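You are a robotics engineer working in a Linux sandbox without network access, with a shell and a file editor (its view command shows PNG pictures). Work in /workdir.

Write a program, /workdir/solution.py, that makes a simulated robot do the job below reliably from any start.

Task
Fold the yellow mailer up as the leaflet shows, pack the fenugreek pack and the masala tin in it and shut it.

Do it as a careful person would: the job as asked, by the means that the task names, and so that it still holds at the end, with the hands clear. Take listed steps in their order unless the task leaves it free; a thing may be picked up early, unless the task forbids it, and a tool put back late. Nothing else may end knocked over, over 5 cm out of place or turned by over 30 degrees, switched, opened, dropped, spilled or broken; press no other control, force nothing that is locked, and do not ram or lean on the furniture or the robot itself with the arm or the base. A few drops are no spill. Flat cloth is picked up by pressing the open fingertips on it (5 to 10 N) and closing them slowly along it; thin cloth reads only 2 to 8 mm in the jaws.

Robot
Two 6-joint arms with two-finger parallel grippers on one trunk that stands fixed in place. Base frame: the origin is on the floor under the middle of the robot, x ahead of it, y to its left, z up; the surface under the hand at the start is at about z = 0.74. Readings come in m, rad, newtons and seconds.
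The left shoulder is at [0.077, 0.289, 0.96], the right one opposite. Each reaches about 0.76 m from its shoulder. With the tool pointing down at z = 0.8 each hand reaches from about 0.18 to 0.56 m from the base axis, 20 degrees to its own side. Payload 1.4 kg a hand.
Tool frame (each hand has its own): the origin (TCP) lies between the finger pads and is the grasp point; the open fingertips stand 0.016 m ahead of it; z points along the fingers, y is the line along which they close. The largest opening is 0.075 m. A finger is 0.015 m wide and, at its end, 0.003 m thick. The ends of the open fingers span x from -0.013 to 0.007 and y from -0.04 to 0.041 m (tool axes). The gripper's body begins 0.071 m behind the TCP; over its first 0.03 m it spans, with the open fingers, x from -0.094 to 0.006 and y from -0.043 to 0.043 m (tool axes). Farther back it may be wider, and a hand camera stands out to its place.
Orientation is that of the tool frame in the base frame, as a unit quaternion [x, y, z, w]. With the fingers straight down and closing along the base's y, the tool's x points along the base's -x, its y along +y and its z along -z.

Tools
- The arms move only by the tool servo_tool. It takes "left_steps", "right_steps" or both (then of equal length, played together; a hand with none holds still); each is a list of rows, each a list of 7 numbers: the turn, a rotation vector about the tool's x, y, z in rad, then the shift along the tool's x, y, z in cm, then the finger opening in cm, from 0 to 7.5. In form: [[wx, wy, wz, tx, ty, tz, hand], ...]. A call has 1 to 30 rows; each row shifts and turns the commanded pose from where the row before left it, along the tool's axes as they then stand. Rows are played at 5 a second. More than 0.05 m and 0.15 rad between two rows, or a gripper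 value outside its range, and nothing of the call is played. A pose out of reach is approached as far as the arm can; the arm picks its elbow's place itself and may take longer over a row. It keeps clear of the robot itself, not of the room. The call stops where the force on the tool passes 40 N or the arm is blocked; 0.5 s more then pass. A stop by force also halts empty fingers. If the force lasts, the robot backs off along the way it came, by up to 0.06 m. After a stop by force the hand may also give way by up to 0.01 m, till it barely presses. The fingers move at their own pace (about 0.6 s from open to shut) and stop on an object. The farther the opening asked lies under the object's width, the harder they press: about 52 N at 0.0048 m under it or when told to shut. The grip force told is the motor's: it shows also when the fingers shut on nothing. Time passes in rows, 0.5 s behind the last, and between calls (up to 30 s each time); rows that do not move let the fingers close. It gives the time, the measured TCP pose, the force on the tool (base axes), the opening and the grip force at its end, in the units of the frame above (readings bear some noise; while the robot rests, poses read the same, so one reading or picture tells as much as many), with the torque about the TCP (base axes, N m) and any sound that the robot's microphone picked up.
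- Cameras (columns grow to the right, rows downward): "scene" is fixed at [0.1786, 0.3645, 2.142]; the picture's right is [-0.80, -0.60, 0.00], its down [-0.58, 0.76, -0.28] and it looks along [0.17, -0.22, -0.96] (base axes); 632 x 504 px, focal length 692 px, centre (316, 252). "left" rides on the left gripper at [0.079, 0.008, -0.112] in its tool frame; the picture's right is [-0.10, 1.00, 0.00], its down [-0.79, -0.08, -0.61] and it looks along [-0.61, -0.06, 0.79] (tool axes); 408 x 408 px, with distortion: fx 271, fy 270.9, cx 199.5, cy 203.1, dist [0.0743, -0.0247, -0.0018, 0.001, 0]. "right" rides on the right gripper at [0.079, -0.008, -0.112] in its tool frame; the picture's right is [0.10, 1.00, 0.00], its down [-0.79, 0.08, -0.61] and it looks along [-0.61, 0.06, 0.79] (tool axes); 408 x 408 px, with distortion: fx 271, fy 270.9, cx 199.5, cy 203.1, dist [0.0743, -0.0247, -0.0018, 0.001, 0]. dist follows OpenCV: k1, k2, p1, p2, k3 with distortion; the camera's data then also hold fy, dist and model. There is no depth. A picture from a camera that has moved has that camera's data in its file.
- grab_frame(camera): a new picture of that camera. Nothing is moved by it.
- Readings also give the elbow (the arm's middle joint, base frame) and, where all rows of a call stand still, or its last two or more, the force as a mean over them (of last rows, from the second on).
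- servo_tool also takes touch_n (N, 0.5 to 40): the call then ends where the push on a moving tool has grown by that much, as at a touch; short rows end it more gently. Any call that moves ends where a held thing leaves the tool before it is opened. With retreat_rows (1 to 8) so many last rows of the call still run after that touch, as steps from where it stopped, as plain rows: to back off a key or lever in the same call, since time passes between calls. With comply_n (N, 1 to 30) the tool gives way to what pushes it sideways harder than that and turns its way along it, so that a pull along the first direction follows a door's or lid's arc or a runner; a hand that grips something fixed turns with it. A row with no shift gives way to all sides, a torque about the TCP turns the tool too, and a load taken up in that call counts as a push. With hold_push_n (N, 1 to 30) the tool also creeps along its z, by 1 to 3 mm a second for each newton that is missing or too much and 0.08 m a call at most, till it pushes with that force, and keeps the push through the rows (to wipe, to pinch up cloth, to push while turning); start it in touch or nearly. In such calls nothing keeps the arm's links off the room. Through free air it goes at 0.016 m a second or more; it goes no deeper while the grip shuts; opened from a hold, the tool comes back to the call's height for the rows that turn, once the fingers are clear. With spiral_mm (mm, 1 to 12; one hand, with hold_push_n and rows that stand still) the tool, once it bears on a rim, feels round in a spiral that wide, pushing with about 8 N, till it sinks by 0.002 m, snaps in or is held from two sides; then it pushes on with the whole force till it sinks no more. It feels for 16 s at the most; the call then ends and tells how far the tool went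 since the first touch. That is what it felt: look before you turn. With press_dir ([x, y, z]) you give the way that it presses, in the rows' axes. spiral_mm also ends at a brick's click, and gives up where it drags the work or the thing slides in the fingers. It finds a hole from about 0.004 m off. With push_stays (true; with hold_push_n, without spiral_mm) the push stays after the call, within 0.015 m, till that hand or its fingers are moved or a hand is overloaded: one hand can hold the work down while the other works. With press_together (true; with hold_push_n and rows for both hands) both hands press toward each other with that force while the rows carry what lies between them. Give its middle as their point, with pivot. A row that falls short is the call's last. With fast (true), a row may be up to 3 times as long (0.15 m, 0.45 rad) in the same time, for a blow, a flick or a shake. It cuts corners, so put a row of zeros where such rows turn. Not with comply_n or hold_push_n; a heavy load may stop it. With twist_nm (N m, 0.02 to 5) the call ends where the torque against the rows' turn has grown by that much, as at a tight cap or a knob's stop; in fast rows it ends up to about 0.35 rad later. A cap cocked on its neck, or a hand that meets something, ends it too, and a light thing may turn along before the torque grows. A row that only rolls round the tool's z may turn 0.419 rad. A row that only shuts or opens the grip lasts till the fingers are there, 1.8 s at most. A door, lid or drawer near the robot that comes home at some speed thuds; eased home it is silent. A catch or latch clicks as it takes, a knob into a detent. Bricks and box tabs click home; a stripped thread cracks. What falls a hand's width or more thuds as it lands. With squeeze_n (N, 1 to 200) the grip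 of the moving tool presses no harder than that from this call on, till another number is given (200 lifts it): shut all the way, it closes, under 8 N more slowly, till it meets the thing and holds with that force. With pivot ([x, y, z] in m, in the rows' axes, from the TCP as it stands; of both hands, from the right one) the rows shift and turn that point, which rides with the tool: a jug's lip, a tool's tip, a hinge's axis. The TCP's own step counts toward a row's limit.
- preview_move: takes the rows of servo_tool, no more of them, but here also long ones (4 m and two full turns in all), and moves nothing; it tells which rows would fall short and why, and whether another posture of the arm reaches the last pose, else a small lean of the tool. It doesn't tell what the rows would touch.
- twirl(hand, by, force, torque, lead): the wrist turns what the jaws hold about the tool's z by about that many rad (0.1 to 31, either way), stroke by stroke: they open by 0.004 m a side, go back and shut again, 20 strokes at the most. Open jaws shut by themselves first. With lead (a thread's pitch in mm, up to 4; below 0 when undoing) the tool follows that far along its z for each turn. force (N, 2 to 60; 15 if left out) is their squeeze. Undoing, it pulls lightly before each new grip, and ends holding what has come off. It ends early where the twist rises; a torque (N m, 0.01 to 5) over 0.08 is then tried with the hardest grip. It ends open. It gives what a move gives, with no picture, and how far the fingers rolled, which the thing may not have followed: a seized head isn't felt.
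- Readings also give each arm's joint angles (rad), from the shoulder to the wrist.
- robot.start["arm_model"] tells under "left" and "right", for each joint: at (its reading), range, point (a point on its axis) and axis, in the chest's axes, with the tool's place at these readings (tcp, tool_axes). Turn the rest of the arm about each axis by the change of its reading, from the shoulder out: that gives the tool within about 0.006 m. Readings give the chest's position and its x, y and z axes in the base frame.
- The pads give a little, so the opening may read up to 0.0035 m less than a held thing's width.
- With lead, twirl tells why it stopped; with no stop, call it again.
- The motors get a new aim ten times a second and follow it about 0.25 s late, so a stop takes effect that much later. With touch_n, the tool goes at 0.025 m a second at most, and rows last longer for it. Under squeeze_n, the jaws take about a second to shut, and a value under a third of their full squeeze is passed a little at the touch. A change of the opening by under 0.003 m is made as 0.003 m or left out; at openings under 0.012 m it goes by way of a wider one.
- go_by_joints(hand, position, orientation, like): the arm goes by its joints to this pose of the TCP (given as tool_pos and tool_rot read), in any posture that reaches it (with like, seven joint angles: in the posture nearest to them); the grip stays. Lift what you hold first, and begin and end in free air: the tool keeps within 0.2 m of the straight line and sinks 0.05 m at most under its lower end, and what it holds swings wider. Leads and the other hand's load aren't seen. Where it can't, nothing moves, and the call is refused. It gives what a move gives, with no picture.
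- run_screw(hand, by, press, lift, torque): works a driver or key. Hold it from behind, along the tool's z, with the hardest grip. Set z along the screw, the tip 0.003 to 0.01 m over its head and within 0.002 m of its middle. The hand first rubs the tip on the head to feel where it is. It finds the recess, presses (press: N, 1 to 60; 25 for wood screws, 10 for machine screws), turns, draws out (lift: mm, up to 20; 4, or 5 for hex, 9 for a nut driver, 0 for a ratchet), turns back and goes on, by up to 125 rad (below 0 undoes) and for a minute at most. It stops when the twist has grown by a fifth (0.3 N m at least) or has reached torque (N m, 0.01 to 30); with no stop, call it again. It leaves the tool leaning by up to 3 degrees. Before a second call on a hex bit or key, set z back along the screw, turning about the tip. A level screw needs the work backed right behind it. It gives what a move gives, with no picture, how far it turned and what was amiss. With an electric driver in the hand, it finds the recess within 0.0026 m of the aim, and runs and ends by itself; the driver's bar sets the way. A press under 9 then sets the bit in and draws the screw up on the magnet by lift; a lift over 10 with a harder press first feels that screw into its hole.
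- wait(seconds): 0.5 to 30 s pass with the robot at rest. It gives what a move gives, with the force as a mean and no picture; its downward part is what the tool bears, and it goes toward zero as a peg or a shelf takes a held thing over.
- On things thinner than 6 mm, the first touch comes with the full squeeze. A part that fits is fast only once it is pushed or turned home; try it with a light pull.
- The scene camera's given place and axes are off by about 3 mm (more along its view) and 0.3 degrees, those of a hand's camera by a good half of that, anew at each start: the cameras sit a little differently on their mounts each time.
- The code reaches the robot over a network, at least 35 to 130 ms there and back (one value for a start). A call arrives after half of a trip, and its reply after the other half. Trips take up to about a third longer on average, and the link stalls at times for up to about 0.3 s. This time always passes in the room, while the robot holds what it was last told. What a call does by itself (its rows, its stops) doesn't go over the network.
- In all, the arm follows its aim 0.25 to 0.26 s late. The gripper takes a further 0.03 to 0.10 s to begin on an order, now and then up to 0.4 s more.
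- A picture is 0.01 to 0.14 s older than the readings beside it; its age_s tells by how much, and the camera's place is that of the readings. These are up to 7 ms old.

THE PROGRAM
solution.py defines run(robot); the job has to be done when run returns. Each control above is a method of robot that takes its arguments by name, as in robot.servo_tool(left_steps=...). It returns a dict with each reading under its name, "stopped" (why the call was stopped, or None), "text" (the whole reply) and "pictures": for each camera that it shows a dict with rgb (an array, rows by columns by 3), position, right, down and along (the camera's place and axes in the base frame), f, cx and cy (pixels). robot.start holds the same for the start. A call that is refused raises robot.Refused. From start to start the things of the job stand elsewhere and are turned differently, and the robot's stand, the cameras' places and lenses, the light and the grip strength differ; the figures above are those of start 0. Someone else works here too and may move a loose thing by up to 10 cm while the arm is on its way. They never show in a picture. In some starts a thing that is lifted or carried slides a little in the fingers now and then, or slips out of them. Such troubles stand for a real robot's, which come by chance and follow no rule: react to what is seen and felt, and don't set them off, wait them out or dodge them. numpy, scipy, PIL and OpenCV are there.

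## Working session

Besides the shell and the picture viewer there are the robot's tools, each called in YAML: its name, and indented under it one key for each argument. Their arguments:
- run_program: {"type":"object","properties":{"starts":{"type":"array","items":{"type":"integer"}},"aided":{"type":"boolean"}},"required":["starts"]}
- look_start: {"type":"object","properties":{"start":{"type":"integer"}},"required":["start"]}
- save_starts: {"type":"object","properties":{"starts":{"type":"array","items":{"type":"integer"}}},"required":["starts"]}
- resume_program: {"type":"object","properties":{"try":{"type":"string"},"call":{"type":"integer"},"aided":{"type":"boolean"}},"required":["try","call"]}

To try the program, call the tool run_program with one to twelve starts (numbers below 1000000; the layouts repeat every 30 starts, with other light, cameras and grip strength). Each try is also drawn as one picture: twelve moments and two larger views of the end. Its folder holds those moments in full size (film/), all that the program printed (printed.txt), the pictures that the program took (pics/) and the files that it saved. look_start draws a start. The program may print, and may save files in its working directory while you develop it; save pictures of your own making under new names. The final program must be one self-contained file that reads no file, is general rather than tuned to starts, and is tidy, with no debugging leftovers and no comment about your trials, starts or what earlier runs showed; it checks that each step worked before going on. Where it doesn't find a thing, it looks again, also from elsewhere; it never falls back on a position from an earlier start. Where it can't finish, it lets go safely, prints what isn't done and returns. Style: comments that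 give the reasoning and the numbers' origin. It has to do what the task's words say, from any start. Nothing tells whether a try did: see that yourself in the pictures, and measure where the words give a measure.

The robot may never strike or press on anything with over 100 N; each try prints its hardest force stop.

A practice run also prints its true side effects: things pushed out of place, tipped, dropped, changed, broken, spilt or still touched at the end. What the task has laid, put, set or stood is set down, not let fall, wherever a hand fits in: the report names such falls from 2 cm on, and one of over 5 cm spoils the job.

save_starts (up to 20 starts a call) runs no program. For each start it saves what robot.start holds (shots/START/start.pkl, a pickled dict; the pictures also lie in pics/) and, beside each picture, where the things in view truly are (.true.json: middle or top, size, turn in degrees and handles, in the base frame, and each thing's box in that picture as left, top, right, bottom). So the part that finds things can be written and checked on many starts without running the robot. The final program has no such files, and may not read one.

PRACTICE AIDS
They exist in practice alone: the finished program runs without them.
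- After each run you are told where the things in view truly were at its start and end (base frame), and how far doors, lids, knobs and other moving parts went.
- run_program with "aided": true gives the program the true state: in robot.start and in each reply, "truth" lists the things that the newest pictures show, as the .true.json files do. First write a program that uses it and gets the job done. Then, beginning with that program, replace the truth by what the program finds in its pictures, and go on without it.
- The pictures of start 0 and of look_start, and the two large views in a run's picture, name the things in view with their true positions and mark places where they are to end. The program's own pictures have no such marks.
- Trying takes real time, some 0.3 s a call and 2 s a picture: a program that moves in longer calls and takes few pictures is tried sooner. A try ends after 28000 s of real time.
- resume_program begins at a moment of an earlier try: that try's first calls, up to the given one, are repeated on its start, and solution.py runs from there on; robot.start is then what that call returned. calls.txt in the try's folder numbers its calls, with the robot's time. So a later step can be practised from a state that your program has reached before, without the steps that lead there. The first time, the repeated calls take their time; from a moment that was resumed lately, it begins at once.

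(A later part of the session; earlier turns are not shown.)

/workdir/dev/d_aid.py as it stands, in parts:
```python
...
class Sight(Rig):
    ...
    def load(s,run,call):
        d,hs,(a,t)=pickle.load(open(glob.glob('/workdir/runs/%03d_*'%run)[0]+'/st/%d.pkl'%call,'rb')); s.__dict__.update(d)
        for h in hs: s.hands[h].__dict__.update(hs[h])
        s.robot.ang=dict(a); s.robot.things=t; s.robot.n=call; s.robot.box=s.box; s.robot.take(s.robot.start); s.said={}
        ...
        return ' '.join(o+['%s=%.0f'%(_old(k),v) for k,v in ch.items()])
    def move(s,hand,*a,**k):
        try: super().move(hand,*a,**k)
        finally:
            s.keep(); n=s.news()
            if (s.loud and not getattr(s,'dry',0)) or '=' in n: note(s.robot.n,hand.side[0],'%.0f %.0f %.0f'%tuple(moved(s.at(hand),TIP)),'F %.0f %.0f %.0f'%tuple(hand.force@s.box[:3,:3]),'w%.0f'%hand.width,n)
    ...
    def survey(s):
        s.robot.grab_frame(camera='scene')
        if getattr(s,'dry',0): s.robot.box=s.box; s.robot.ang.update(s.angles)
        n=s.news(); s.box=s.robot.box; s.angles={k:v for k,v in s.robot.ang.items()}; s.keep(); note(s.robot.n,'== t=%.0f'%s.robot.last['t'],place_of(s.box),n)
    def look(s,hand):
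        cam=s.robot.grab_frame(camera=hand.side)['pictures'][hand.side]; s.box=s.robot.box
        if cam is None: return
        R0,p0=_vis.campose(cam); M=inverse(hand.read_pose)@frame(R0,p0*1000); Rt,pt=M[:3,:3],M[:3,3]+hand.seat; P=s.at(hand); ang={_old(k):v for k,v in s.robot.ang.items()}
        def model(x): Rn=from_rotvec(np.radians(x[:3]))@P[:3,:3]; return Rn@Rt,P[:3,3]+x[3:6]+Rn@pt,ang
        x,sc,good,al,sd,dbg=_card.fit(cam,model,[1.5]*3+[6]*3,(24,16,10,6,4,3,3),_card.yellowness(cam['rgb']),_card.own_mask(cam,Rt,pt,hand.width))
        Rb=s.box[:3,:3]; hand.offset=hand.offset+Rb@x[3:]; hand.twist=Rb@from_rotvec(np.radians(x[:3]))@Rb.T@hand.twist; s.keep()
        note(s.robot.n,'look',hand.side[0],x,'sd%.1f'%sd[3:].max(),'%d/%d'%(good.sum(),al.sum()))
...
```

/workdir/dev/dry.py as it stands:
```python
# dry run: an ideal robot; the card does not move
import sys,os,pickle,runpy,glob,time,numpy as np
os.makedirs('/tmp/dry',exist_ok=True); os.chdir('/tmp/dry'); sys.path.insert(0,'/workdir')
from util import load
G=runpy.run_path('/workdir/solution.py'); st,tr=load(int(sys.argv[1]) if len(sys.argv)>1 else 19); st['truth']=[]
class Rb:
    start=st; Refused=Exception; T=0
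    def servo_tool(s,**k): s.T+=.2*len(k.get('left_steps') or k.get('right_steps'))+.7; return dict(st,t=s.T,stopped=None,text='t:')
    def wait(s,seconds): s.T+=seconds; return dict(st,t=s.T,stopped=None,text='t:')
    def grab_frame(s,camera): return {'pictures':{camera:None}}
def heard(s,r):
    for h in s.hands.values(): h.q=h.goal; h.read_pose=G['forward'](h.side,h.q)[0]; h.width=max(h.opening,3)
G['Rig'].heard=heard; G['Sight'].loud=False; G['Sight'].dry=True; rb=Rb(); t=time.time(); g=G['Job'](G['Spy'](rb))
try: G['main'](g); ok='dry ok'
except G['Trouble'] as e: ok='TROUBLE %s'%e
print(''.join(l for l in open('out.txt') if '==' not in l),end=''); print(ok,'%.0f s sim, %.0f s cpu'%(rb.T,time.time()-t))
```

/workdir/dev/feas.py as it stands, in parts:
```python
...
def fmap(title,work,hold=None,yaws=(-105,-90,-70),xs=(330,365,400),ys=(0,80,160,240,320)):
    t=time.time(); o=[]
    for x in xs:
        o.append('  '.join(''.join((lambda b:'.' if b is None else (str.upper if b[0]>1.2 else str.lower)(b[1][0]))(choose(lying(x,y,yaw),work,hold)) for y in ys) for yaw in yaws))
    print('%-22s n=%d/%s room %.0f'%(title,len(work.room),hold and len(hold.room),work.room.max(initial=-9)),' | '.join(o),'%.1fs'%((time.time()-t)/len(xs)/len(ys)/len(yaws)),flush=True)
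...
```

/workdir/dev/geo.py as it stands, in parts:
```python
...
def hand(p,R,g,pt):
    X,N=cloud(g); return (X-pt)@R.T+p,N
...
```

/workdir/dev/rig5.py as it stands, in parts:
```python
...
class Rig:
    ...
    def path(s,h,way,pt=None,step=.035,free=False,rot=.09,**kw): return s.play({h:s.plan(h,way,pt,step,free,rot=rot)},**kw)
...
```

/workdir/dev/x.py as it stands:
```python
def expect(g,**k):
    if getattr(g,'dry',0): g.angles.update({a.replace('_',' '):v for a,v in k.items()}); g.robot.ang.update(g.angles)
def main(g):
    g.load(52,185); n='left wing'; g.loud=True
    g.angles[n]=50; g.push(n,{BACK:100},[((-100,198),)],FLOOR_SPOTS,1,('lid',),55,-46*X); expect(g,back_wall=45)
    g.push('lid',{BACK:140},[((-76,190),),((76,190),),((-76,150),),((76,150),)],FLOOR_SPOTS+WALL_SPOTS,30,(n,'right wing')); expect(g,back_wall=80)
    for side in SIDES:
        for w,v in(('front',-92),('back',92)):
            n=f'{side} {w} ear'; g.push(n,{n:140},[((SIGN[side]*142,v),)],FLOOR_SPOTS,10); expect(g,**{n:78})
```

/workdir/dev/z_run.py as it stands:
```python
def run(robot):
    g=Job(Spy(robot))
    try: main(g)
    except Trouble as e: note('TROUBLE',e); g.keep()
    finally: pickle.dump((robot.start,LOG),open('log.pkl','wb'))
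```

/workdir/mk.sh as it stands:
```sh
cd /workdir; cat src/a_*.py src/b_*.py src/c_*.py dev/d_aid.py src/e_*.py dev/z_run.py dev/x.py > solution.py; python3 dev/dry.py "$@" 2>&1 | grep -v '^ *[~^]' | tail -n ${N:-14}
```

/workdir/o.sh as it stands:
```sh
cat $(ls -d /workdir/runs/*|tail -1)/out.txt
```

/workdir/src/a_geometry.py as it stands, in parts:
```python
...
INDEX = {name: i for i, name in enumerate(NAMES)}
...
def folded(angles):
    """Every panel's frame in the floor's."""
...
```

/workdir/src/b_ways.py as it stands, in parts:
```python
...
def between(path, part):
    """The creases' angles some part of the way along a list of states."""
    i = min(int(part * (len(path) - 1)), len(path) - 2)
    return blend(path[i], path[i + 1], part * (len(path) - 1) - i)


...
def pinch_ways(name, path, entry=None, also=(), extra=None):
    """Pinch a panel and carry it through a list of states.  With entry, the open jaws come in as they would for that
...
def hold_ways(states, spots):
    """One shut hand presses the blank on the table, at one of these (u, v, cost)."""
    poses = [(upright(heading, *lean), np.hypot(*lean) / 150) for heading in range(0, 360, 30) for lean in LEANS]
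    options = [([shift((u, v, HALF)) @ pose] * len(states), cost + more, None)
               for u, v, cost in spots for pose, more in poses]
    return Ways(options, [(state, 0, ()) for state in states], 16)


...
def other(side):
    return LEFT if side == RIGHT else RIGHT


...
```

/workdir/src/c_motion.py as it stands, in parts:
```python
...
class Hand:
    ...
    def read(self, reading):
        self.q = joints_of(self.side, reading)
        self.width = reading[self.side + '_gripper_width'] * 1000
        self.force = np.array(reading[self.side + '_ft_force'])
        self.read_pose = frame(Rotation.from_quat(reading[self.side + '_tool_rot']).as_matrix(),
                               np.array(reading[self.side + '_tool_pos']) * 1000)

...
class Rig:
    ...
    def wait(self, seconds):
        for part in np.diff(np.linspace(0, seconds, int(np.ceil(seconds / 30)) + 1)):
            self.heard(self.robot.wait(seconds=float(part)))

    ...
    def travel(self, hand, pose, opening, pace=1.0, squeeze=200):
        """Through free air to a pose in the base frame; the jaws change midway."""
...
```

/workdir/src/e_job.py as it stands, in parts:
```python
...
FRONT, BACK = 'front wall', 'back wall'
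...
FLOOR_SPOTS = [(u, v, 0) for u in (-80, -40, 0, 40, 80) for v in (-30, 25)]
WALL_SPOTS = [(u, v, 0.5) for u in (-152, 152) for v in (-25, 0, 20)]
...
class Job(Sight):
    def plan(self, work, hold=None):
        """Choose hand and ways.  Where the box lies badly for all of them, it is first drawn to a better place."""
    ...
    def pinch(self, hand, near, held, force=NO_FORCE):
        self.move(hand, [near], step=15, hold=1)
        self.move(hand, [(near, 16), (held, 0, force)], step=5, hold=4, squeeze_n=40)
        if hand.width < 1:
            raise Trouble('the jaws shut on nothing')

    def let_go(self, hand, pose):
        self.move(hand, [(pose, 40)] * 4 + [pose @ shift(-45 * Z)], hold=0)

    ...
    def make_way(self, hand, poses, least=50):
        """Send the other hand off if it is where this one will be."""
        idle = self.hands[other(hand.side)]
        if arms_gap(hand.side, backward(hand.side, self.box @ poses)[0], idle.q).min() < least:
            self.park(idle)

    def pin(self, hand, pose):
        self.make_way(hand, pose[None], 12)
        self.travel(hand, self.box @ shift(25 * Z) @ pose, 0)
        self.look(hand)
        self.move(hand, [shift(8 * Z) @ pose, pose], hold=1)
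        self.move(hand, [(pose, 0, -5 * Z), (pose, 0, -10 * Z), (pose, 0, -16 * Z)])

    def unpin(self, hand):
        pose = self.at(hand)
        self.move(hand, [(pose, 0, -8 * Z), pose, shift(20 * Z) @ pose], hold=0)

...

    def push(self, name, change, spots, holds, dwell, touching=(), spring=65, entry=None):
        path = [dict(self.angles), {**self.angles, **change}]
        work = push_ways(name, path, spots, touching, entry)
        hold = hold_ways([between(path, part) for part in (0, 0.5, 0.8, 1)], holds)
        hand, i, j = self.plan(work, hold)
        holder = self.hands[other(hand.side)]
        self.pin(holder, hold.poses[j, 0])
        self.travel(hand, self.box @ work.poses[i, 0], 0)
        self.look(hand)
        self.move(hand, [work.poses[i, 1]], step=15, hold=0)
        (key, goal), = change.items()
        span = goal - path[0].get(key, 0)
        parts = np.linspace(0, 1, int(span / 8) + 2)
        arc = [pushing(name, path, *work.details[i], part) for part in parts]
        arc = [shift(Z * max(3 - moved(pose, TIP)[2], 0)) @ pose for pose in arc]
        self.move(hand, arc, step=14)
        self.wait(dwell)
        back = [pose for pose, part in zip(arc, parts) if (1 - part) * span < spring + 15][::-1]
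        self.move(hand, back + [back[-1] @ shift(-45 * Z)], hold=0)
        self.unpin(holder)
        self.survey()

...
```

resume_program:
  try: "052_start19"
  call: 185
  aided: true

```text
start 19: the program ran to its end; ended at 472 s after 13 calls; force stops 0; side effects: none; picture: runs/053_start19/film.png
truly, at the start (base frame, m): yellow mailer middle [0.354, 0.083, 0.741], turned -92.0 degrees; fenugreek pack middle [0.507, -0.314, 0.758], turned -88.0 degrees; yellow mailer inside top [0.358, 0.083, 0.743], turned -92.0 degrees; masala tin middle [0.413, -0.318, 0.758], turned -88.0 degrees; yellow mailer front wall middle [0.261, 0.086, 0.741], turned to 0.0 degrees (shut 90.0, open 0.0); yellow mailer right front ear middle [0.258, -0.042, 0.741], turned to -0.0 degrees (shut 90.0, open 0.0); yellow mailer right outer wall middle [0.35, -0.052, 0.741], turned to 0.0 degrees (shut 90.0, open 0.0); yellow mailer left front ear middle [0.266, 0.213, 0.741], turned to -0.0 degrees (shut 90.0, open 0.0); yellow mailer right inner wall middle [0.348, -0.121, 0.741], turned to 0.0 degrees (shut 90.0, open 0.0); yellow mailer right wall top middle [0.349, -0.087, 0.741], turned to 0.0 degrees (shut 90.0, open 0.0); yellow mailer left outer wall middle [0.358, 0.218, 0.741], turned to 0.0 degrees (shut 90.0, open 0.0); yellow mailer back wall middle [0.447, 0.08, 0.741], turned to -0.0 degrees (shut 90.0, open 0.0); bamboo board middle [0.46, -0.316, 0.744], turned -88.0 degrees; yellow mailer right back ear middle [0.442, -0.047, 0.741], turned to 0.0 degrees (shut 90.0, open 0.0); yellow mailer left wall top middle [0.359, 0.253, 0.741], turned to 0.0 degrees (shut 90.0, open 0.0); yellow mailer left back ear middle [0.45, 0.208, 0.741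], turned to 0.0 degrees (shut 90.0, open 0.0)
truly, at the end (base frame, m): yellow mailer middle [0.321, 0.117, 0.741], turned -83.0 degrees; fenugreek pack middle [0.507, -0.314, 0.758], turned -88.0 degrees; yellow mailer inside top [0.325, 0.118, 0.743], turned -83.0 degrees; masala tin middle [0.413, -0.318, 0.758], turned -88.0 degrees; yellow mailer right front ear middle [0.269, -0.017, 0.771], turned to -0.8 degrees (shut 90.0, open 0.0); yellow mailer right outer wall middle [0.337, -0.017, 0.742], turned to 0.1 degrees (shut 90.0, open 0.0); yellow mailer front wall middle [0.253, 0.109, 0.772], turned to 78.4 degrees (shut 90.0, open 0.0); yellow mailer right wall top middle [0.341, -0.051, 0.742], turned to 0.0 degrees (shut 90.0, open 0.0); yellow mailer left lid wing middle [0.491, 0.251, 0.754], turned to 31.0 degrees (shut 90.0, open 0.0); yellow mailer right inner wall middle [0.345, -0.082, 0.756], turned to 27.0 degrees (shut 90.0, open 0.0); yellow mailer left back ear middle [0.396, 0.255, 0.742], turned to 0.0 degrees (shut 90.0, open 0.0); yellow mailer right back ear middle [0.427, 0.002, 0.742], turned to 0.1 degrees (shut 90.0, open 0.0); yellow mailer back wall middle [0.413, 0.129, 0.742], turned to 0.0 degrees (shut 90.0, open 0.0); yellow mailer lid middle [0.504, 0.14, 0.742], turned to -0.0 degrees (shut 90.0, open 0.0); yellow mailer left inner wall middle [0.296, 0.317, 0.756], turned to 27.1 degrees (shut 90.0, open 0.0); yellow mailer left outer wall middle [0.304, 0.252, 0.742], turned to 0.0 degrees (shut 90.0, open 0.0)
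truly, parts that move: yellow mailer front wall turns from 90 (shut) to 0 (open) degrees: 0 at the start, 0 to 79.4 on the way, 78.4 at the end; yellow mailer right front ear turns from 90 (shut) to 0 (open) degrees: -0 at the start, -0.8 to -0 on the way, -0.8 at the end; yellow mailer right outer wall turns from 90 (shut) to 0 (open) degrees: 0 at the start, 0 to 0.1 on the way, 0.1 at the end; yellow mailer left front ear turns from 90 (shut) to 0 (open) degrees: -0 at the start, -0.8 to -0 on the way, -0.8 at the end; yellow mailer right inner wall turns from 90 (shut) to 0 (open) degrees: 0 at the start, 0 to 27.1 on the way, 27 at the end; yellow mailer right wall top turns from 90 (shut) to 0 (open) degrees: 0 at the start, 0 to 0 on the way, 0 at the end; yellow mailer left outer wall turns from 90 (shut) to 0 (open) degrees: 0 at the start, 0 to 0 on the way, 0 at the end; yellow mailer back wall turns from 90 (shut) to 0 (open) degrees: -0 at the start, -0 to -0 on the way, 0 at the end
```

```bash
cd /workdir; sh o.sh
```

```text
plan 0.75 left room 17 [80 -30 2 h0 l-0,-10] [-150 198 3 h-83 l-44,-10]
187 look r [-0.6 -0.5 -0.6  3.  -4.  -2.5] sd1.7 45/77
188 r 81 -32 4 F -1 -0 2 w0 FW=78 RIW=27 LIW=27 LLW=30
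189 r 82 -34 1 F -2 1 20 w0 
191 look l [-0.5 -0.1 -1.1 -5.2 -0.3  0.6] sd1.5 133/136
192 l -150 196 6 F -0 1 1 w0 
194 l -104 37 132 F -0 3 -0 w0 
196 l -140 175 96 F 0 -0 -2 w0 
197 r 83 -35 17 F 1 -1 -2 w0 
198 == t=472 [321. 117. -83.] 
TROUBLE the card leaves no room for the hand
```

```bash
cd /workdir; ls runs/053_start19/film runs/053_start19/st; tail -8 runs/053_start19/calls.txt; python3 - <<'E'
import cv2,glob,numpy as np
f=sorted(glob.glob('/workdir/runs/053_start19/film/*'))
ims=[cv2.imread(x) for x in f]; print([i.shape for i in ims][:2])
E
```

```text
runs/053_start19/film:
00_352s.png
01_373s.png
02_373s.png
03_395s.png
04_416s.png
05_441s.png
06_441s.png
07_446s.png
08_471s.png
09_472s.png
10_472s.png
11_472s.png

runs/053_start19/st:
186.pkl
187.pkl
188.pkl
189.pkl
190.pkl
191.pkl
192.pkl
194.pkl
195.pkl
196.pkl
197.pkl
198.pkl
191 457.0 s grab_frame
192 458.4 s servo_tool
193 465.0 s servo_tool
194 466.0 s servo_tool
195 467.6 s wait
196 470.6 s servo_tool
197 472.0 s servo_tool
198 472.1 s grab_frame
[(400, 640, 3), (400, 640, 3)]
```

View /workdir/runs/053_start19/film.png

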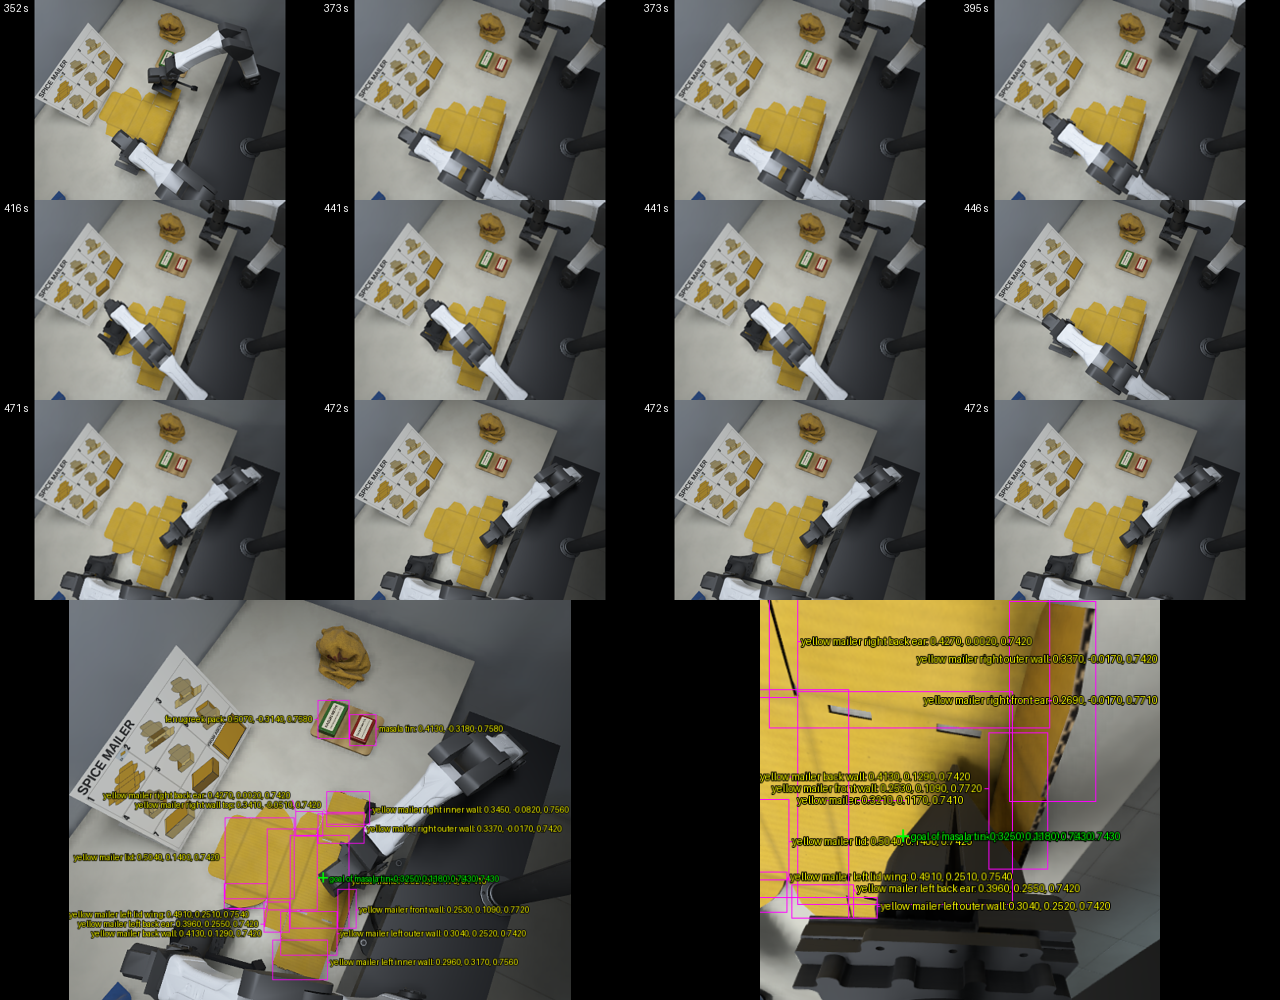

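```bash
cd /workdir; python3 - <<'E'
s=open('dev/d_aid.py').read()
s=s.replace("""    def move(s,hand,*a,**k):
        try: super().move(hand,*a,**k)""","""    fine=0; snap=()
    def move(s,hand,stops,*a,**k):
        if s.fine and len(stops)>4 and not getattr(s,'dry',0):
            for i in range(0,len(stops),s.fine):
                s.move(hand,stops[i:i+s.fine],*a,**{**k,'hold':0})
                for c in s.snap: s.robot.grab_frame(camera=hand.side if c=='w' else c)
            return
        try: super().move(hand,stops,*a,**k)""")
open('dev/d_aid.py','w').write(s)
s=open('dev/x.py').read()
s=s.replace("g.loud=True","g.loud=True; g.fine=1; g.snap='w'").replace("55,-46*X); expect","55,-46*X); return; expect")
open('dev/x.py','w').write(s)
E
N=1 sh mk.sh
```

```text
dry ok 26 s sim, 1 s cpu
```

resume_program:
  try: "052_start19"
  call: 185
  aided: true

```text
start 19: the program ran to its end; ended at 487 s after 60 calls; force stops 0; side effects: none; picture: runs/054_start19/film.png
truly, at the start (base frame, m): yellow mailer middle [0.354, 0.083, 0.741], turned -92.0 degrees; fenugreek pack middle [0.507, -0.314, 0.758], turned -88.0 degrees; yellow mailer inside top [0.358, 0.083, 0.743], turned -92.0 degrees; masala tin middle [0.413, -0.318, 0.758], turned -88.0 degrees; yellow mailer front wall middle [0.261, 0.086, 0.741], turned to 0.0 degrees (shut 90.0, open 0.0); yellow mailer right front ear middle [0.258, -0.042, 0.741], turned to -0.0 degrees (shut 90.0, open 0.0); yellow mailer right outer wall middle [0.35, -0.052, 0.741], turned to 0.0 degrees (shut 90.0, open 0.0); yellow mailer left front ear middle [0.266, 0.213, 0.741], turned to -0.0 degrees (shut 90.0, open 0.0); yellow mailer right inner wall middle [0.348, -0.121,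 0.741], turned to 0.0 degrees (shut 90.0, open 0.0); yellow mailer right wall top middle [0.349, -0.087, 0.741], turned to 0.0 degrees (shut 90.0, open 0.0); yellow mailer left outer wall middle [0.358, 0.218, 0.741], turned to 0.0 degrees (shut 90.0, open 0.0); yellow mailer back wall middle [0.447, 0.08, 0.741], turned to -0.0 degrees (shut 90.0, open 0.0); bamboo board middle [0.46, -0.316, 0.744], turned -88.0 degrees; yellow mailer right back ear middle [0.442, -0.047, 0.741], turned to 0.0 degrees (shut 90.0, open 0.0); yellow mailer left wall top middle [0.359, 0.253, 0.741], turned to 0.0 degrees (shut 90.0, open 0.0); yellow mailer left back ear middle [0.45, 0.208, 0.741], turned to 0.0 degrees (shut 90.0, open 0.0)
truly, at the end (base frame, m): yellow mailer middle [0.321, 0.117, 0.742], turned -83.0 degrees; fenugreek pack middle [0.507, -0.314, 0.758], turned -88.0 degrees; yellow mailer inside top [0.325, 0.118, 0.743], turned -83.0 degrees; masala tin middle [0.413, -0.318, 0.758], turned -88.0 degrees; yellow mailer right front ear middle [0.269, -0.017, 0.771], turned to -0.7 degrees (shut 90.0, open 0.0); yellow mailer right outer wall middle [0.337, -0.017, 0.742], turned to 0.0 degrees (shut 90.0, open 0.0); yellow mailer front wall middle [0.254, 0.109, 0.772], turned to 78.4 degrees (shut 90.0, open 0.0); yellow mailer right wall top middle [0.341, -0.051, 0.742], turned to 0.0 degrees (shut 90.0, open 0.0); yellow mailer left lid wing middle [0.492, 0.251, 0.754], turned to 31.3 degrees (shut 90.0, open 0.0); yellow mailer right inner wall middle [0.345, -0.082, 0.756], turned to 27.0 degrees (shut 90.0, open 0.0); yellow mailer left back ear middle [0.397, 0.255, 0.742], turned to 0.0 degrees (shut 90.0, open 0.0); yellow mailer right back ear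 middle [0.427, 0.002, 0.742], turned to 0.1 degrees (shut 90.0, open 0.0); yellow mailer back wall middle [0.413, 0.128, 0.742], turned to 0.1 degrees (shut 90.0, open 0.0); yellow mailer lid middle [0.504, 0.139, 0.742], turned to -0.1 degrees (shut 90.0, open 0.0); yellow mailer left inner wall middle [0.297, 0.317, 0.756], turned to 27.1 degrees (shut 90.0, open 0.0); yellow mailer left outer wall middle [0.305, 0.251, 0.742], turned to 0.0 degrees (shut 90.0, open 0.0)
truly, parts that move: yellow mailer front wall turns from 90 (shut) to 0 (open) degrees: 0 at the start, 0 to 78.4 on the way, 78.4 at the end; yellow mailer right front ear turns from 90 (shut) to 0 (open) degrees: -0 at the start, -0.8 to -0 on the way, -0.7 at the end; yellow mailer right outer wall turns from 90 (shut) to 0 (open) degrees: 0 at the start, 0 to 0 on the way, 0 at the end; yellow mailer left front ear turns from 90 (shut) to 0 (open) degrees: -0 at the start, -0 to -0 on the way, -0 at the end; yellow mailer right inner wall turns from 90 (shut) to 0 (open) degrees: 0 at the start, 0 to 27 on the way, 27 at the end; yellow mailer right wall top turns from 90 (shut) to 0 (open) degrees: 0 at the start, 0 to 0 on the way, 0 at the end; yellow mailer left outer wall turns from 90 (shut) to 0 (open) degrees: 0 at the start, 0 to 0 on the way, 0 at the end; yellow mailer back wall turns from 90 (shut) to 0 (open) degrees: -0 at the start, -0 to 10.4 on the way, 0.1 at the end
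```

```bash
cd /workdir; sh o.sh | sed -n 5,16p; python3 dev/show.py - 194 196 198 200
```

```text
191 look l [-0.5 -0.1 -1.1 -5.1 -0.2  0.8] sd1.5 133/135
192 l -149 196 6 F -2 0 2 w0 
193 l -111 195 -1 F -2 5 -2 w0 LLW=45
195 l -110 194 9 F -2 4 -2 w0 BW=2 LLW=48
197 l -111 191 27 F -1 5 -3 w0 LLW=54
199 l -112 185 42 F -0 5 -3 w0 BW=7 LLW=56 L=3
201 l -113 179 59 F -1 4 -2 w0 BW=10 LLW=61 L=5
203 l -113 170 79 F 0 3 -1 w0 BW=0 LLW=31 L=-0
205 l -109 154 94 F -1 4 -1 w0 
207 l -109 141 106 F -1 3 -0 w0 
209 l -109 125 115 F -1 4 -1 w0 
211 l -108 109 124 F -0 3 -1 w0 
```

View /workdir/v/a.png

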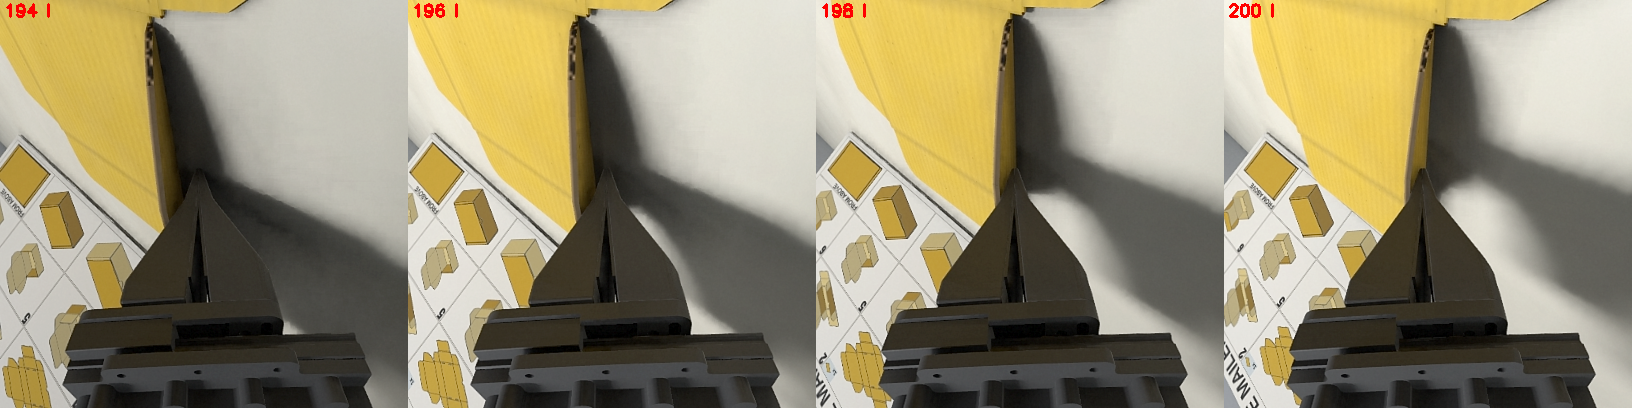

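```bash
cd /workdir; cat > /tmp/t.py <<'E'
import sys; sys.path.insert(0,'/workdir/dev')
from feas import *
B='back wall'; A={'front wall':78,'left inner wall':27,'right inner wall':27}; n='left wing'
print('x 315|345|375; yaw -105 -90 -75 -60; y -40..280')
for top in(100,140):
  for th in((50,50,50,50),(45,40,30,20),(45,30,10,0),(60,70,70,70)):
    P=[{**A,n:30}]+[{**A,n:t,B:top*(i+1)/4} for i,t in enumerate(th)]
    try:
        w=pinch_ways(n,P,{**A,n:55},('lid',)); fmap('%d %s'%(top,th),w,None,(-105,-90,-75,-60),(315,345,375),(-40,40,120,200,280))
    except Trouble as e: print(top,th,e)
E
python3 /tmp/t.py | cut -c1-170
```

```text
x 315|345|375; yaw -105 -90 -75 -60; y -40..280
100 (50, 50, 50, 50)   n=12/None room 11 .....  .....  .....  ..... | .....  .....  .....  ..... | .....  .....  .....  ..... 0.0s
100 (45, 40, 30, 20)   n=16/None room 14 .....  .....  ..l..  ..... | .....  .....  .....  ..... | .....  .....  .....  ..... 0.0s
100 (45, 30, 10, 0)    n=19/None room 14 .....  .....  LL...  ..L.. | .....  .....  LL...  ..L.. | .....  .....  .....  LLL.. 0.0s
100 (60, 70, 70, 70)   n=12/None room 11 .....  .....  .....  ..... | .....  .....  .....  ..... | .....  .....  .....  ..... 0.0s
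140 (50, 50, 50, 50) the card leaves no room for the hand
140 (45, 40, 30, 20)   n=1/None room 4 .....  .....  .....  ..... | .....  .....  .....  ..... | .....  .....  .....  ..... 0.0s
140 (45, 30, 10, 0)    n=10/None room 11 .....  .....  .....  ..... | .....  .....  .....  ..... | .....  .....  .....  ..... 0.0s
140 (60, 70, 70, 70) the card leaves no room for the hand
```

```bash
cd /workdir; cat > /tmp/t.py <<'E'
import sys; sys.path.insert(0,'/workdir/dev')
from feas import *
B='back wall'; A={'front wall':78,'left inner wall':27,'right inner wall':27}; n='right wing'
print('x 315|345|375; yaw -120 -105 -90 -75; y 40..360')
for top in(100,125,145):
  for th in((50,50,50,50),(45,40,30,20),(45,30,10,0),(40,20,0,-15)):
    P=[{**A,n:30}]+[{**A,n:t,B:top*(i+1)/4} for i,t in enumerate(th)]
    try:
        w=pinch_ways(n,P,{**A,n:55},('lid',)); fmap('%d %s'%(top,th),w,None,(-120,-105,-90,-75),(315,345,375),(40,120,200,280,360))
    except Trouble as e: print(top,th,e)
E
python3 /tmp/t.py | cut -c1-170; cat dev/lay.py | head -20
```

```text
x 315|345|375; yaw -120 -105 -90 -75; y 40..360
100 (50, 50, 50, 50)   n=12/None room 11 .....  .....  .....  ..... | .....  .....  .....  ..... | .....  .....  .....  ..... 0.0s
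100 (45, 40, 30, 20)   n=16/None room 14 .....  .RR..  .....  ..... | .....  .RR..  .....  ..... | .RRRr  .....  .....  ..... 0.0s
100 (45, 30, 10, 0)    n=19/None room 14 .RRRR  RRRr.  .....  ..... | .RRRR  RRRR.  .....  ..... | RRRRR  .....  .....  ..... 0.0s
100 (40, 20, 0, -15)   n=20/None room 14 RRRRR  RRRR.  ..r..  ..... | RRRRR  RRRR.  .....  ..... | RRRRR  .RR..  .....  ..... 0.0s
125 (50, 50, 50, 50)   n=3/None room 8 .....  .....  .....  ..... | .....  .....  .....  ..... | .....  .....  .....  ..... 0.0s
125 (45, 40, 30, 20)   n=7/None room 11 .....  .....  .....  ..... | .....  .....  .....  ..... | .....  .....  .....  ..... 0.0s
125 (45, 30, 10, 0)    n=15/None room 11 .....  .....  .....  ..... | .....  ..r..  .....  ..... | .....  .....  .....  ..... 0.0s
125 (40, 20, 0, -15)   n=17/None room 12 .....  .RRR.  .....  ..... | .RRRR  RRRR.  .....  ..... | .RRRR  ..r..  .....  ..... 0.0s
145 (50, 50, 50, 50) the card leaves no room for the hand
145 (45, 40, 30, 20) the card leaves no room for the hand
145 (45, 30, 10, 0)    n=7/None room 11 .....  .....  .....  ..... | .....  .....  .....  ..... | .....  .....  .....  ..... 0.0s
145 (40, 20, 0, -15)   n=14/None room 11 .....  .....  .....  ..... | .....  .....  .....  ..... | .....  .....  .....  ..... 0.0s
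import sys; sys.path.insert(0,'/workdir')
from util import *
from vis0 import OUT
ims=[]
for s in range(30):
    st,tr=load(s); b=tr.get('yellow mailer'); bd=tr.get('bamboo board')
    if s==0: print([k for k in tr if 'mailer' not in k])
    print(s,b and (b['centre'][:2],b['yaw']),bd and (bd['centre'][:2],bd['yaw']),[ (k[:8],tr[k]['centre'][:2],tr[k].get('yaw')) for k in tr if 'mailer' not in k and 'board' not in k and 'pack' not in k and 'tin' not in k])
    cam=st['pictures']['scene']
    im=rectify(cam,[0,0],-np.pi/2,.74,xr=(-.75,.55),yr=(0.0,.95),res=.004)
    im=np.ascontiguousarray(im[...,::-1]); P=lambda x,y:(int((-y+.75)/.004),int((.95-x)/.004))
    for y in(.3,-.3): cv2.circle(im,P(.06,y),int(.55/.004),(0,0,255),1)
    cv2.putText(im,str(s),(4,20),0,.7,(0,0,255),2); ims.append(im)
cv2.imwrite('/workdir/v/a.png',np.vstack([np.hstack(ims[k:k+6]) for k in range(0,30,6)]))
```

```bash
cd /workdir; python3 - <<'E'
s=open('src/e_job.py').read()
s=s.replace("""    def push(self,""","""    def fold(self, name, changes, entry, also, holds, dwell, back, press=0):
        \"\"\"Pinch a panel and carry it through these changes of the creases, then part of the way back.\"\"\"
        path = [dict(self.angles)] + [{**self.angles, **change} for change in changes]
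        entry = {**self.angles, **entry}
        work = pinch_ways(name, path, entry, also)
        hold = holds and hold_ways([between(path, part) for part in (0, 0.5, 0.8, 1)], holds)
        hand, i, j = self.plan(work, hold)
        helper = self.hands[other(hand.side)]
        if hold:
            self.pin(helper, hold.poses[j, 0])
        else:
            self.make_way(hand, work.poses[i])
        self.travel(hand, self.box @ work.poses[i, 0], 44)
        self.look(hand)
        self.pinch(hand, *work.poses[i, 1:3], -press * Z)
        parts = np.linspace(0, 1, 13)
        arc = [folded(between([entry] + path[1:], part))[INDEX[name]] @ work.details[i] for part in parts]
        self.move(hand, [(pose, 0, -press * Z) for pose in arc[1:]], step=14)
        self.wait(dwell)
        arc = [pose for pose, part in zip(arc, parts) if part >= back][::-1]
        self.move(hand, [(pose, 0, -press / 2 * Z) for pose in arc])
        self.let_go(hand, arc[-1])
        if hold:
            self.unpin(helper)
        self.survey()

    def push(self,""")
open('src/e_job.py','w').write(s)
E
cat > dev/x.py <<'E'
def expect(g,**k):
    if getattr(g,'dry',0): g.angles.update({a.replace('_',' '):v for a,v in k.items()}); g.robot.ang.update(g.angles)
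def main(g):
    g.load(52,185); n='left wing'; g.loud=True; g.fine=2
    g.fold(n,[{n:t,BACK:110*(i+1)/4} for i,t in enumerate((40,20,0,-15))],{n:55},('lid',),FLOOR_SPOTS,30,.5); expect(g,back_wall=45,left_wing=15)
    g.wait(10); g.survey()
    g.push('lid',{BACK:145},[((-76,190),),((76,190),),((-76,150),),((76,150),)],FLOOR_SPOTS+WALL_SPOTS,30,(n,'right wing')); expect(g,back_wall=80)
    g.wait(10); g.survey()
E
N=24 sh mk.sh | grep -v ' F '
```

```text
drag [320. 118. -83.] [360.   0. -70.]
plan 1.08 left room 11 [40 -30 2 h0 l-0,-10] [-123 180 13 h-99 l-34,15]
plan -0.56 left room 1 [152 0 1 h180 l15,5] [-76 169 74 h-80 l-42,20]
dry ok 158 s sim, 3 s cpu
```

resume_program:
  try: "052_start19"
  call: 185
  aided: true

```text
start 19: the program ran to its end; ended at 622 s after 62 calls; force stops 0; side effects: none; picture: runs/055_start19/film.png
truly, at the start (base frame, m): yellow mailer middle [0.354, 0.083, 0.741], turned -92.0 degrees; fenugreek pack middle [0.507, -0.314, 0.758], turned -88.0 degrees; yellow mailer inside top [0.358, 0.083, 0.743], turned -92.0 degrees; masala tin middle [0.413, -0.318, 0.758], turned -88.0 degrees; yellow mailer front wall middle [0.261, 0.086, 0.741], turned to 0.0 degrees (shut 90.0, open 0.0); yellow mailer right front ear middle [0.258, -0.042, 0.741], turned to -0.0 degrees (shut 90.0, open 0.0); yellow mailer right outer wall middle [0.35, -0.052, 0.741], turned to 0.0 degrees (shut 90.0, open 0.0); yellow mailer left front ear middle [0.266, 0.213, 0.741], turned to -0.0 degrees (shut 90.0, open 0.0); yellow mailer right inner wall middle [0.348, -0.121, 0.741], turned to 0.0 degrees (shut 90.0, open 0.0); yellow mailer right wall top middle [0.349, -0.087, 0.741], turned to 0.0 degrees (shut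 90.0, open 0.0); yellow mailer left outer wall middle [0.358, 0.218, 0.741], turned to 0.0 degrees (shut 90.0, open 0.0); yellow mailer back wall middle [0.447, 0.08, 0.741], turned to -0.0 degrees (shut 90.0, open 0.0); bamboo board middle [0.46, -0.316, 0.744], turned -88.0 degrees; yellow mailer right back ear middle [0.442, -0.047, 0.741], turned to 0.0 degrees (shut 90.0, open 0.0); yellow mailer left wall top middle [0.359, 0.253, 0.741], turned to 0.0 degrees (shut 90.0, open 0.0); yellow mailer left back ear middle [0.45, 0.208, 0.741], turned to 0.0 degrees (shut 90.0, open 0.0)
truly, at the end (base frame, m): yellow mailer middle [0.31, -0.031, 0.742], turned -47.0 degrees; fenugreek pack middle [0.507, -0.314, 0.758], turned -88.0 degrees; yellow mailer inside top [0.313, -0.028, 0.743], turned -47.0 degrees; masala tin middle [0.413, -0.318, 0.758], turned -88.0 degrees; yellow mailer right wall top middle [0.425, -0.156, 0.742], turned to 0.4 degrees (shut 90.0, open 0.0); yellow mailer right outer wall middle [0.401, -0.13, 0.741], turned to -0.0 degrees (shut 90.0, open 0.0); yellow mailer right inner wall middle [0.446, -0.178, 0.756], turned to 26.9 degrees (shut 90.0, open 0.0); yellow mailer tuck flap middle [0.451, 0.1, 0.907], turned to -1.3 degrees (shut 90.0, open 0.0); yellow mailer right front ear middle [0.346, -0.171, 0.771], turned to -0.7 degrees (shut 90.0, open 0.0); yellow mailer right back ear middle [0.455, -0.07, 0.765], turned to 0.2 degrees (shut 90.0, open 0.0); yellow mailer lid middle [0.411, 0.063, 0.838], turned to 0.9 degrees (shut 90.0, open 0.0); yellow mailer left lid wing middle [0.332, 0.146, 0.84], turned to 6.5 degrees (shut 90.0, open 0.0); yellow mailer right lid wing middle [0.49, -0.021, 0.838], turned to -1.4 degrees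 (shut 90.0, open 0.0); yellow mailer front wall middle [0.26, -0.077, 0.772], turned to 77.7 degrees (shut 90.0, open 0.0); bamboo board middle [0.46, -0.316, 0.744], turned -88.0 degrees; yellow mailer back wall middle [0.37, 0.024, 0.766], turned to 51.1 degrees (shut 90.0, open 0.0)
truly, parts that move: yellow mailer front wall turns from 90 (shut) to 0 (open) degrees: 0 at the start, 0 to 78.4 on the way, 77.7 at the end; yellow mailer right front ear turns from 90 (shut) to 0 (open) degrees: -0 at the start, -0.8 to -0 on the way, -0.7 at the end; yellow mailer right outer wall turns from 90 (shut) to 0 (open) degrees: 0 at the start, -0.1 to 1.1 on the way, -0 at the end; yellow mailer left front ear turns from 90 (shut) to 0 (open) degrees: -0 at the start, -0.8 to -0 on the way, -0.7 at the end; yellow mailer right inner wall turns from 90 (shut) to 0 (open) degrees: 0 at the start, 0 to 27 on the way, 26.9 at the end; yellow mailer right wall top turns from 90 (shut) to 0 (open) degrees: 0 at the start, 0 to 0.4 on the way, 0.4 at the end; yellow mailer left outer wall turns from 90 (shut) to 0 (open) degrees: 0 at the start, 0 to 0.9 on the way, -0 at the end; yellow mailer back wall turns from 90 (shut) to 0 (open) degrees: -0 at the start, -0.1 to 104.6 on the way, 51.1 at the end
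```

```bash
cd /workdir; sh o.sh
```

```text
drag [320. 118. -83.] [360.   0. -70.]
187 look l [-0.6  0.4 -0.2 -1.6 -4.7 -2.2] sd2.7 110/140
188 l 58 -69 39 F 0 -1 1 w44 FW=78 RIW=27 LIW=27 LLW=30
189 l 58 -68 38 F 0 -0 1 w3 B(2 3 -1)
190 l 196 -27 43 F -6 -2 0 w3 B(125 32 13)
191 l 60 -68 44 F -6 -1 0 w40 B(4 6 0)
192 l 60 -68 44 F -6 -1 0 w40 B(4 6 0)
193 l 63 -77 79 F 1 0 -1 w40 B(4 6 0)
194 == t=461 [367.  -2. -70.] B(4 6 0)
plan 1.06 left room 11 [40 -30 2 h0 l-0,-10] [-123 180 13 h-99 l-34,15]
197 look r [-0.4 -0.5 -0.2  2.7 -3.1 -2.3] sd2.4 45/66
198 r 38 -33 2 F -1 1 2 w0 
199 r 39 -36 0 F -1 -0 21 w0 
201 look l [ 0.1  0.2 -0.2 -3.1  5.1  2.5] sd0.8 135/153
202 l -125 180 14 F -3 -0 3 w43 
203 l -112 179 29 F -2 1 0 w2 LLW=53
204 l -118 170 53 F 2 5 -2 w2 BW=12 LLW=45 L=7
205 l -123 151 76 F 3 4 -4 w2 BW=29 LLW=34
206 l -127 128 96 F 2 5 -4 w2 BW=48 LLW=21
207 l -127 101 109 F 2 5 -2 w2 BW=67 LLW=8
208 l -126 69 115 F 3 4 -4 w2 BW=85 LLW=-5
209 !! ['the right forearm leant on something, up to 10 N']
209 l -129 49 116 F 1 10 -2 w4 B(-3 -4 3) BW=89 LLW=-11 L=14
210 !! ['the right forearm leant on something, up to 9 N']
211 !! ['the right forearm leant on something, up to 8 N']
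211 l -129 52 116 F -5 -2 4 w2 B(-3 -4 3) BW=92 L=7
212 l -130 81 112 F -3 -1 -1 w2 B(-2 -3 2) BW=78 LLW=-2 L=3
213 l -129 108 104 F 1 -3 -1 w2 B(-2 -2 2) BW=63 LLW=11 L=0
214 l -127 120 99 F -3 -2 1 w2 B(-2 -2 1) BW=55 LLW=18
215 l -124 121 101 F -1 -3 1 w40 B(-2 -2 1) BW=51 LLW=9
216 l -124 121 101 F -1 -2 1 w40 B(-2 -2 1)
217 l -165 120 124 F 1 1 -1 w40 B(-2 -2 1) BW=44 LLW=6
218 r 38 -35 19 F 0 -0 -1 w0 B(-2 -2 1)
219 == t=534 [365.  -1. -69.] B(-2 -2 1)
221 == t=545 [365.  -1. -69.] 
plan -0.38 left room 1 [152 0 1 h180 l15,5] [-76 171 71 h-80 l-42,20]
224 look r [-0.4 -1.  -0.8 -0.4  6.8  0.8] sd0.7 83/126
225 r 152 -2 4 F 1 0 2 w0 
226 r 154 -3 2 F -2 1 19 w0 
228 look l [ 0.2 -0.1 -0.8 -1.5  3.4 -0. ] sd0.4 93/125
229 l -78 167 65 F 2 6 -1 w0 
230 l -78 149 88 F 2 6 -2 w0 tilt1 BW=50
231 l -77 118 109 F 1 5 -2 w0 tilt1 BW=65
232 l -78 87 121 F -0 5 -1 w0 tilt1 BW=80 L=2
233 l -77 53 125 F 1 4 -2 w0 BW=95 L=4
234 l -74 28 122 F 1 6 0 w0 B(-0 -3 1) BW=105 RLW=-3
235 l -74 -5 104 F -0 6 -1 w0 B(1 -34 12) L=0
236 l -77 -35 75 F -1 2 1 w0 B(8 -61 21) BW=101
238 l -73 -20 89 F 0 1 -2 w0 B(8 -62 22) BW=92 RLW=-1
239 l -73 8 112 F -1 -1 1 w0 B(8 -62 22) BW=78
240 l -75 39 125 F -0 -3 -0 w0 B(8 -62 22) BW=67
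241 l -77 73 127 F -2 -3 1 w0 B(8 -62 22) BW=56
242 l -77 104 121 F -1 -3 0 w0 B(8 -62 22) BW=51
243 l -106 136 146 F -1 -1 -1 w0 B(8 -62 22)
244 r 151 -7 19 F -0 -1 -1 w0 B(8 -62 22)
245 == t=612 [310. -31. -47.] B(8 -62 22)
247 == t=622 [310. -31. -47.] 
```

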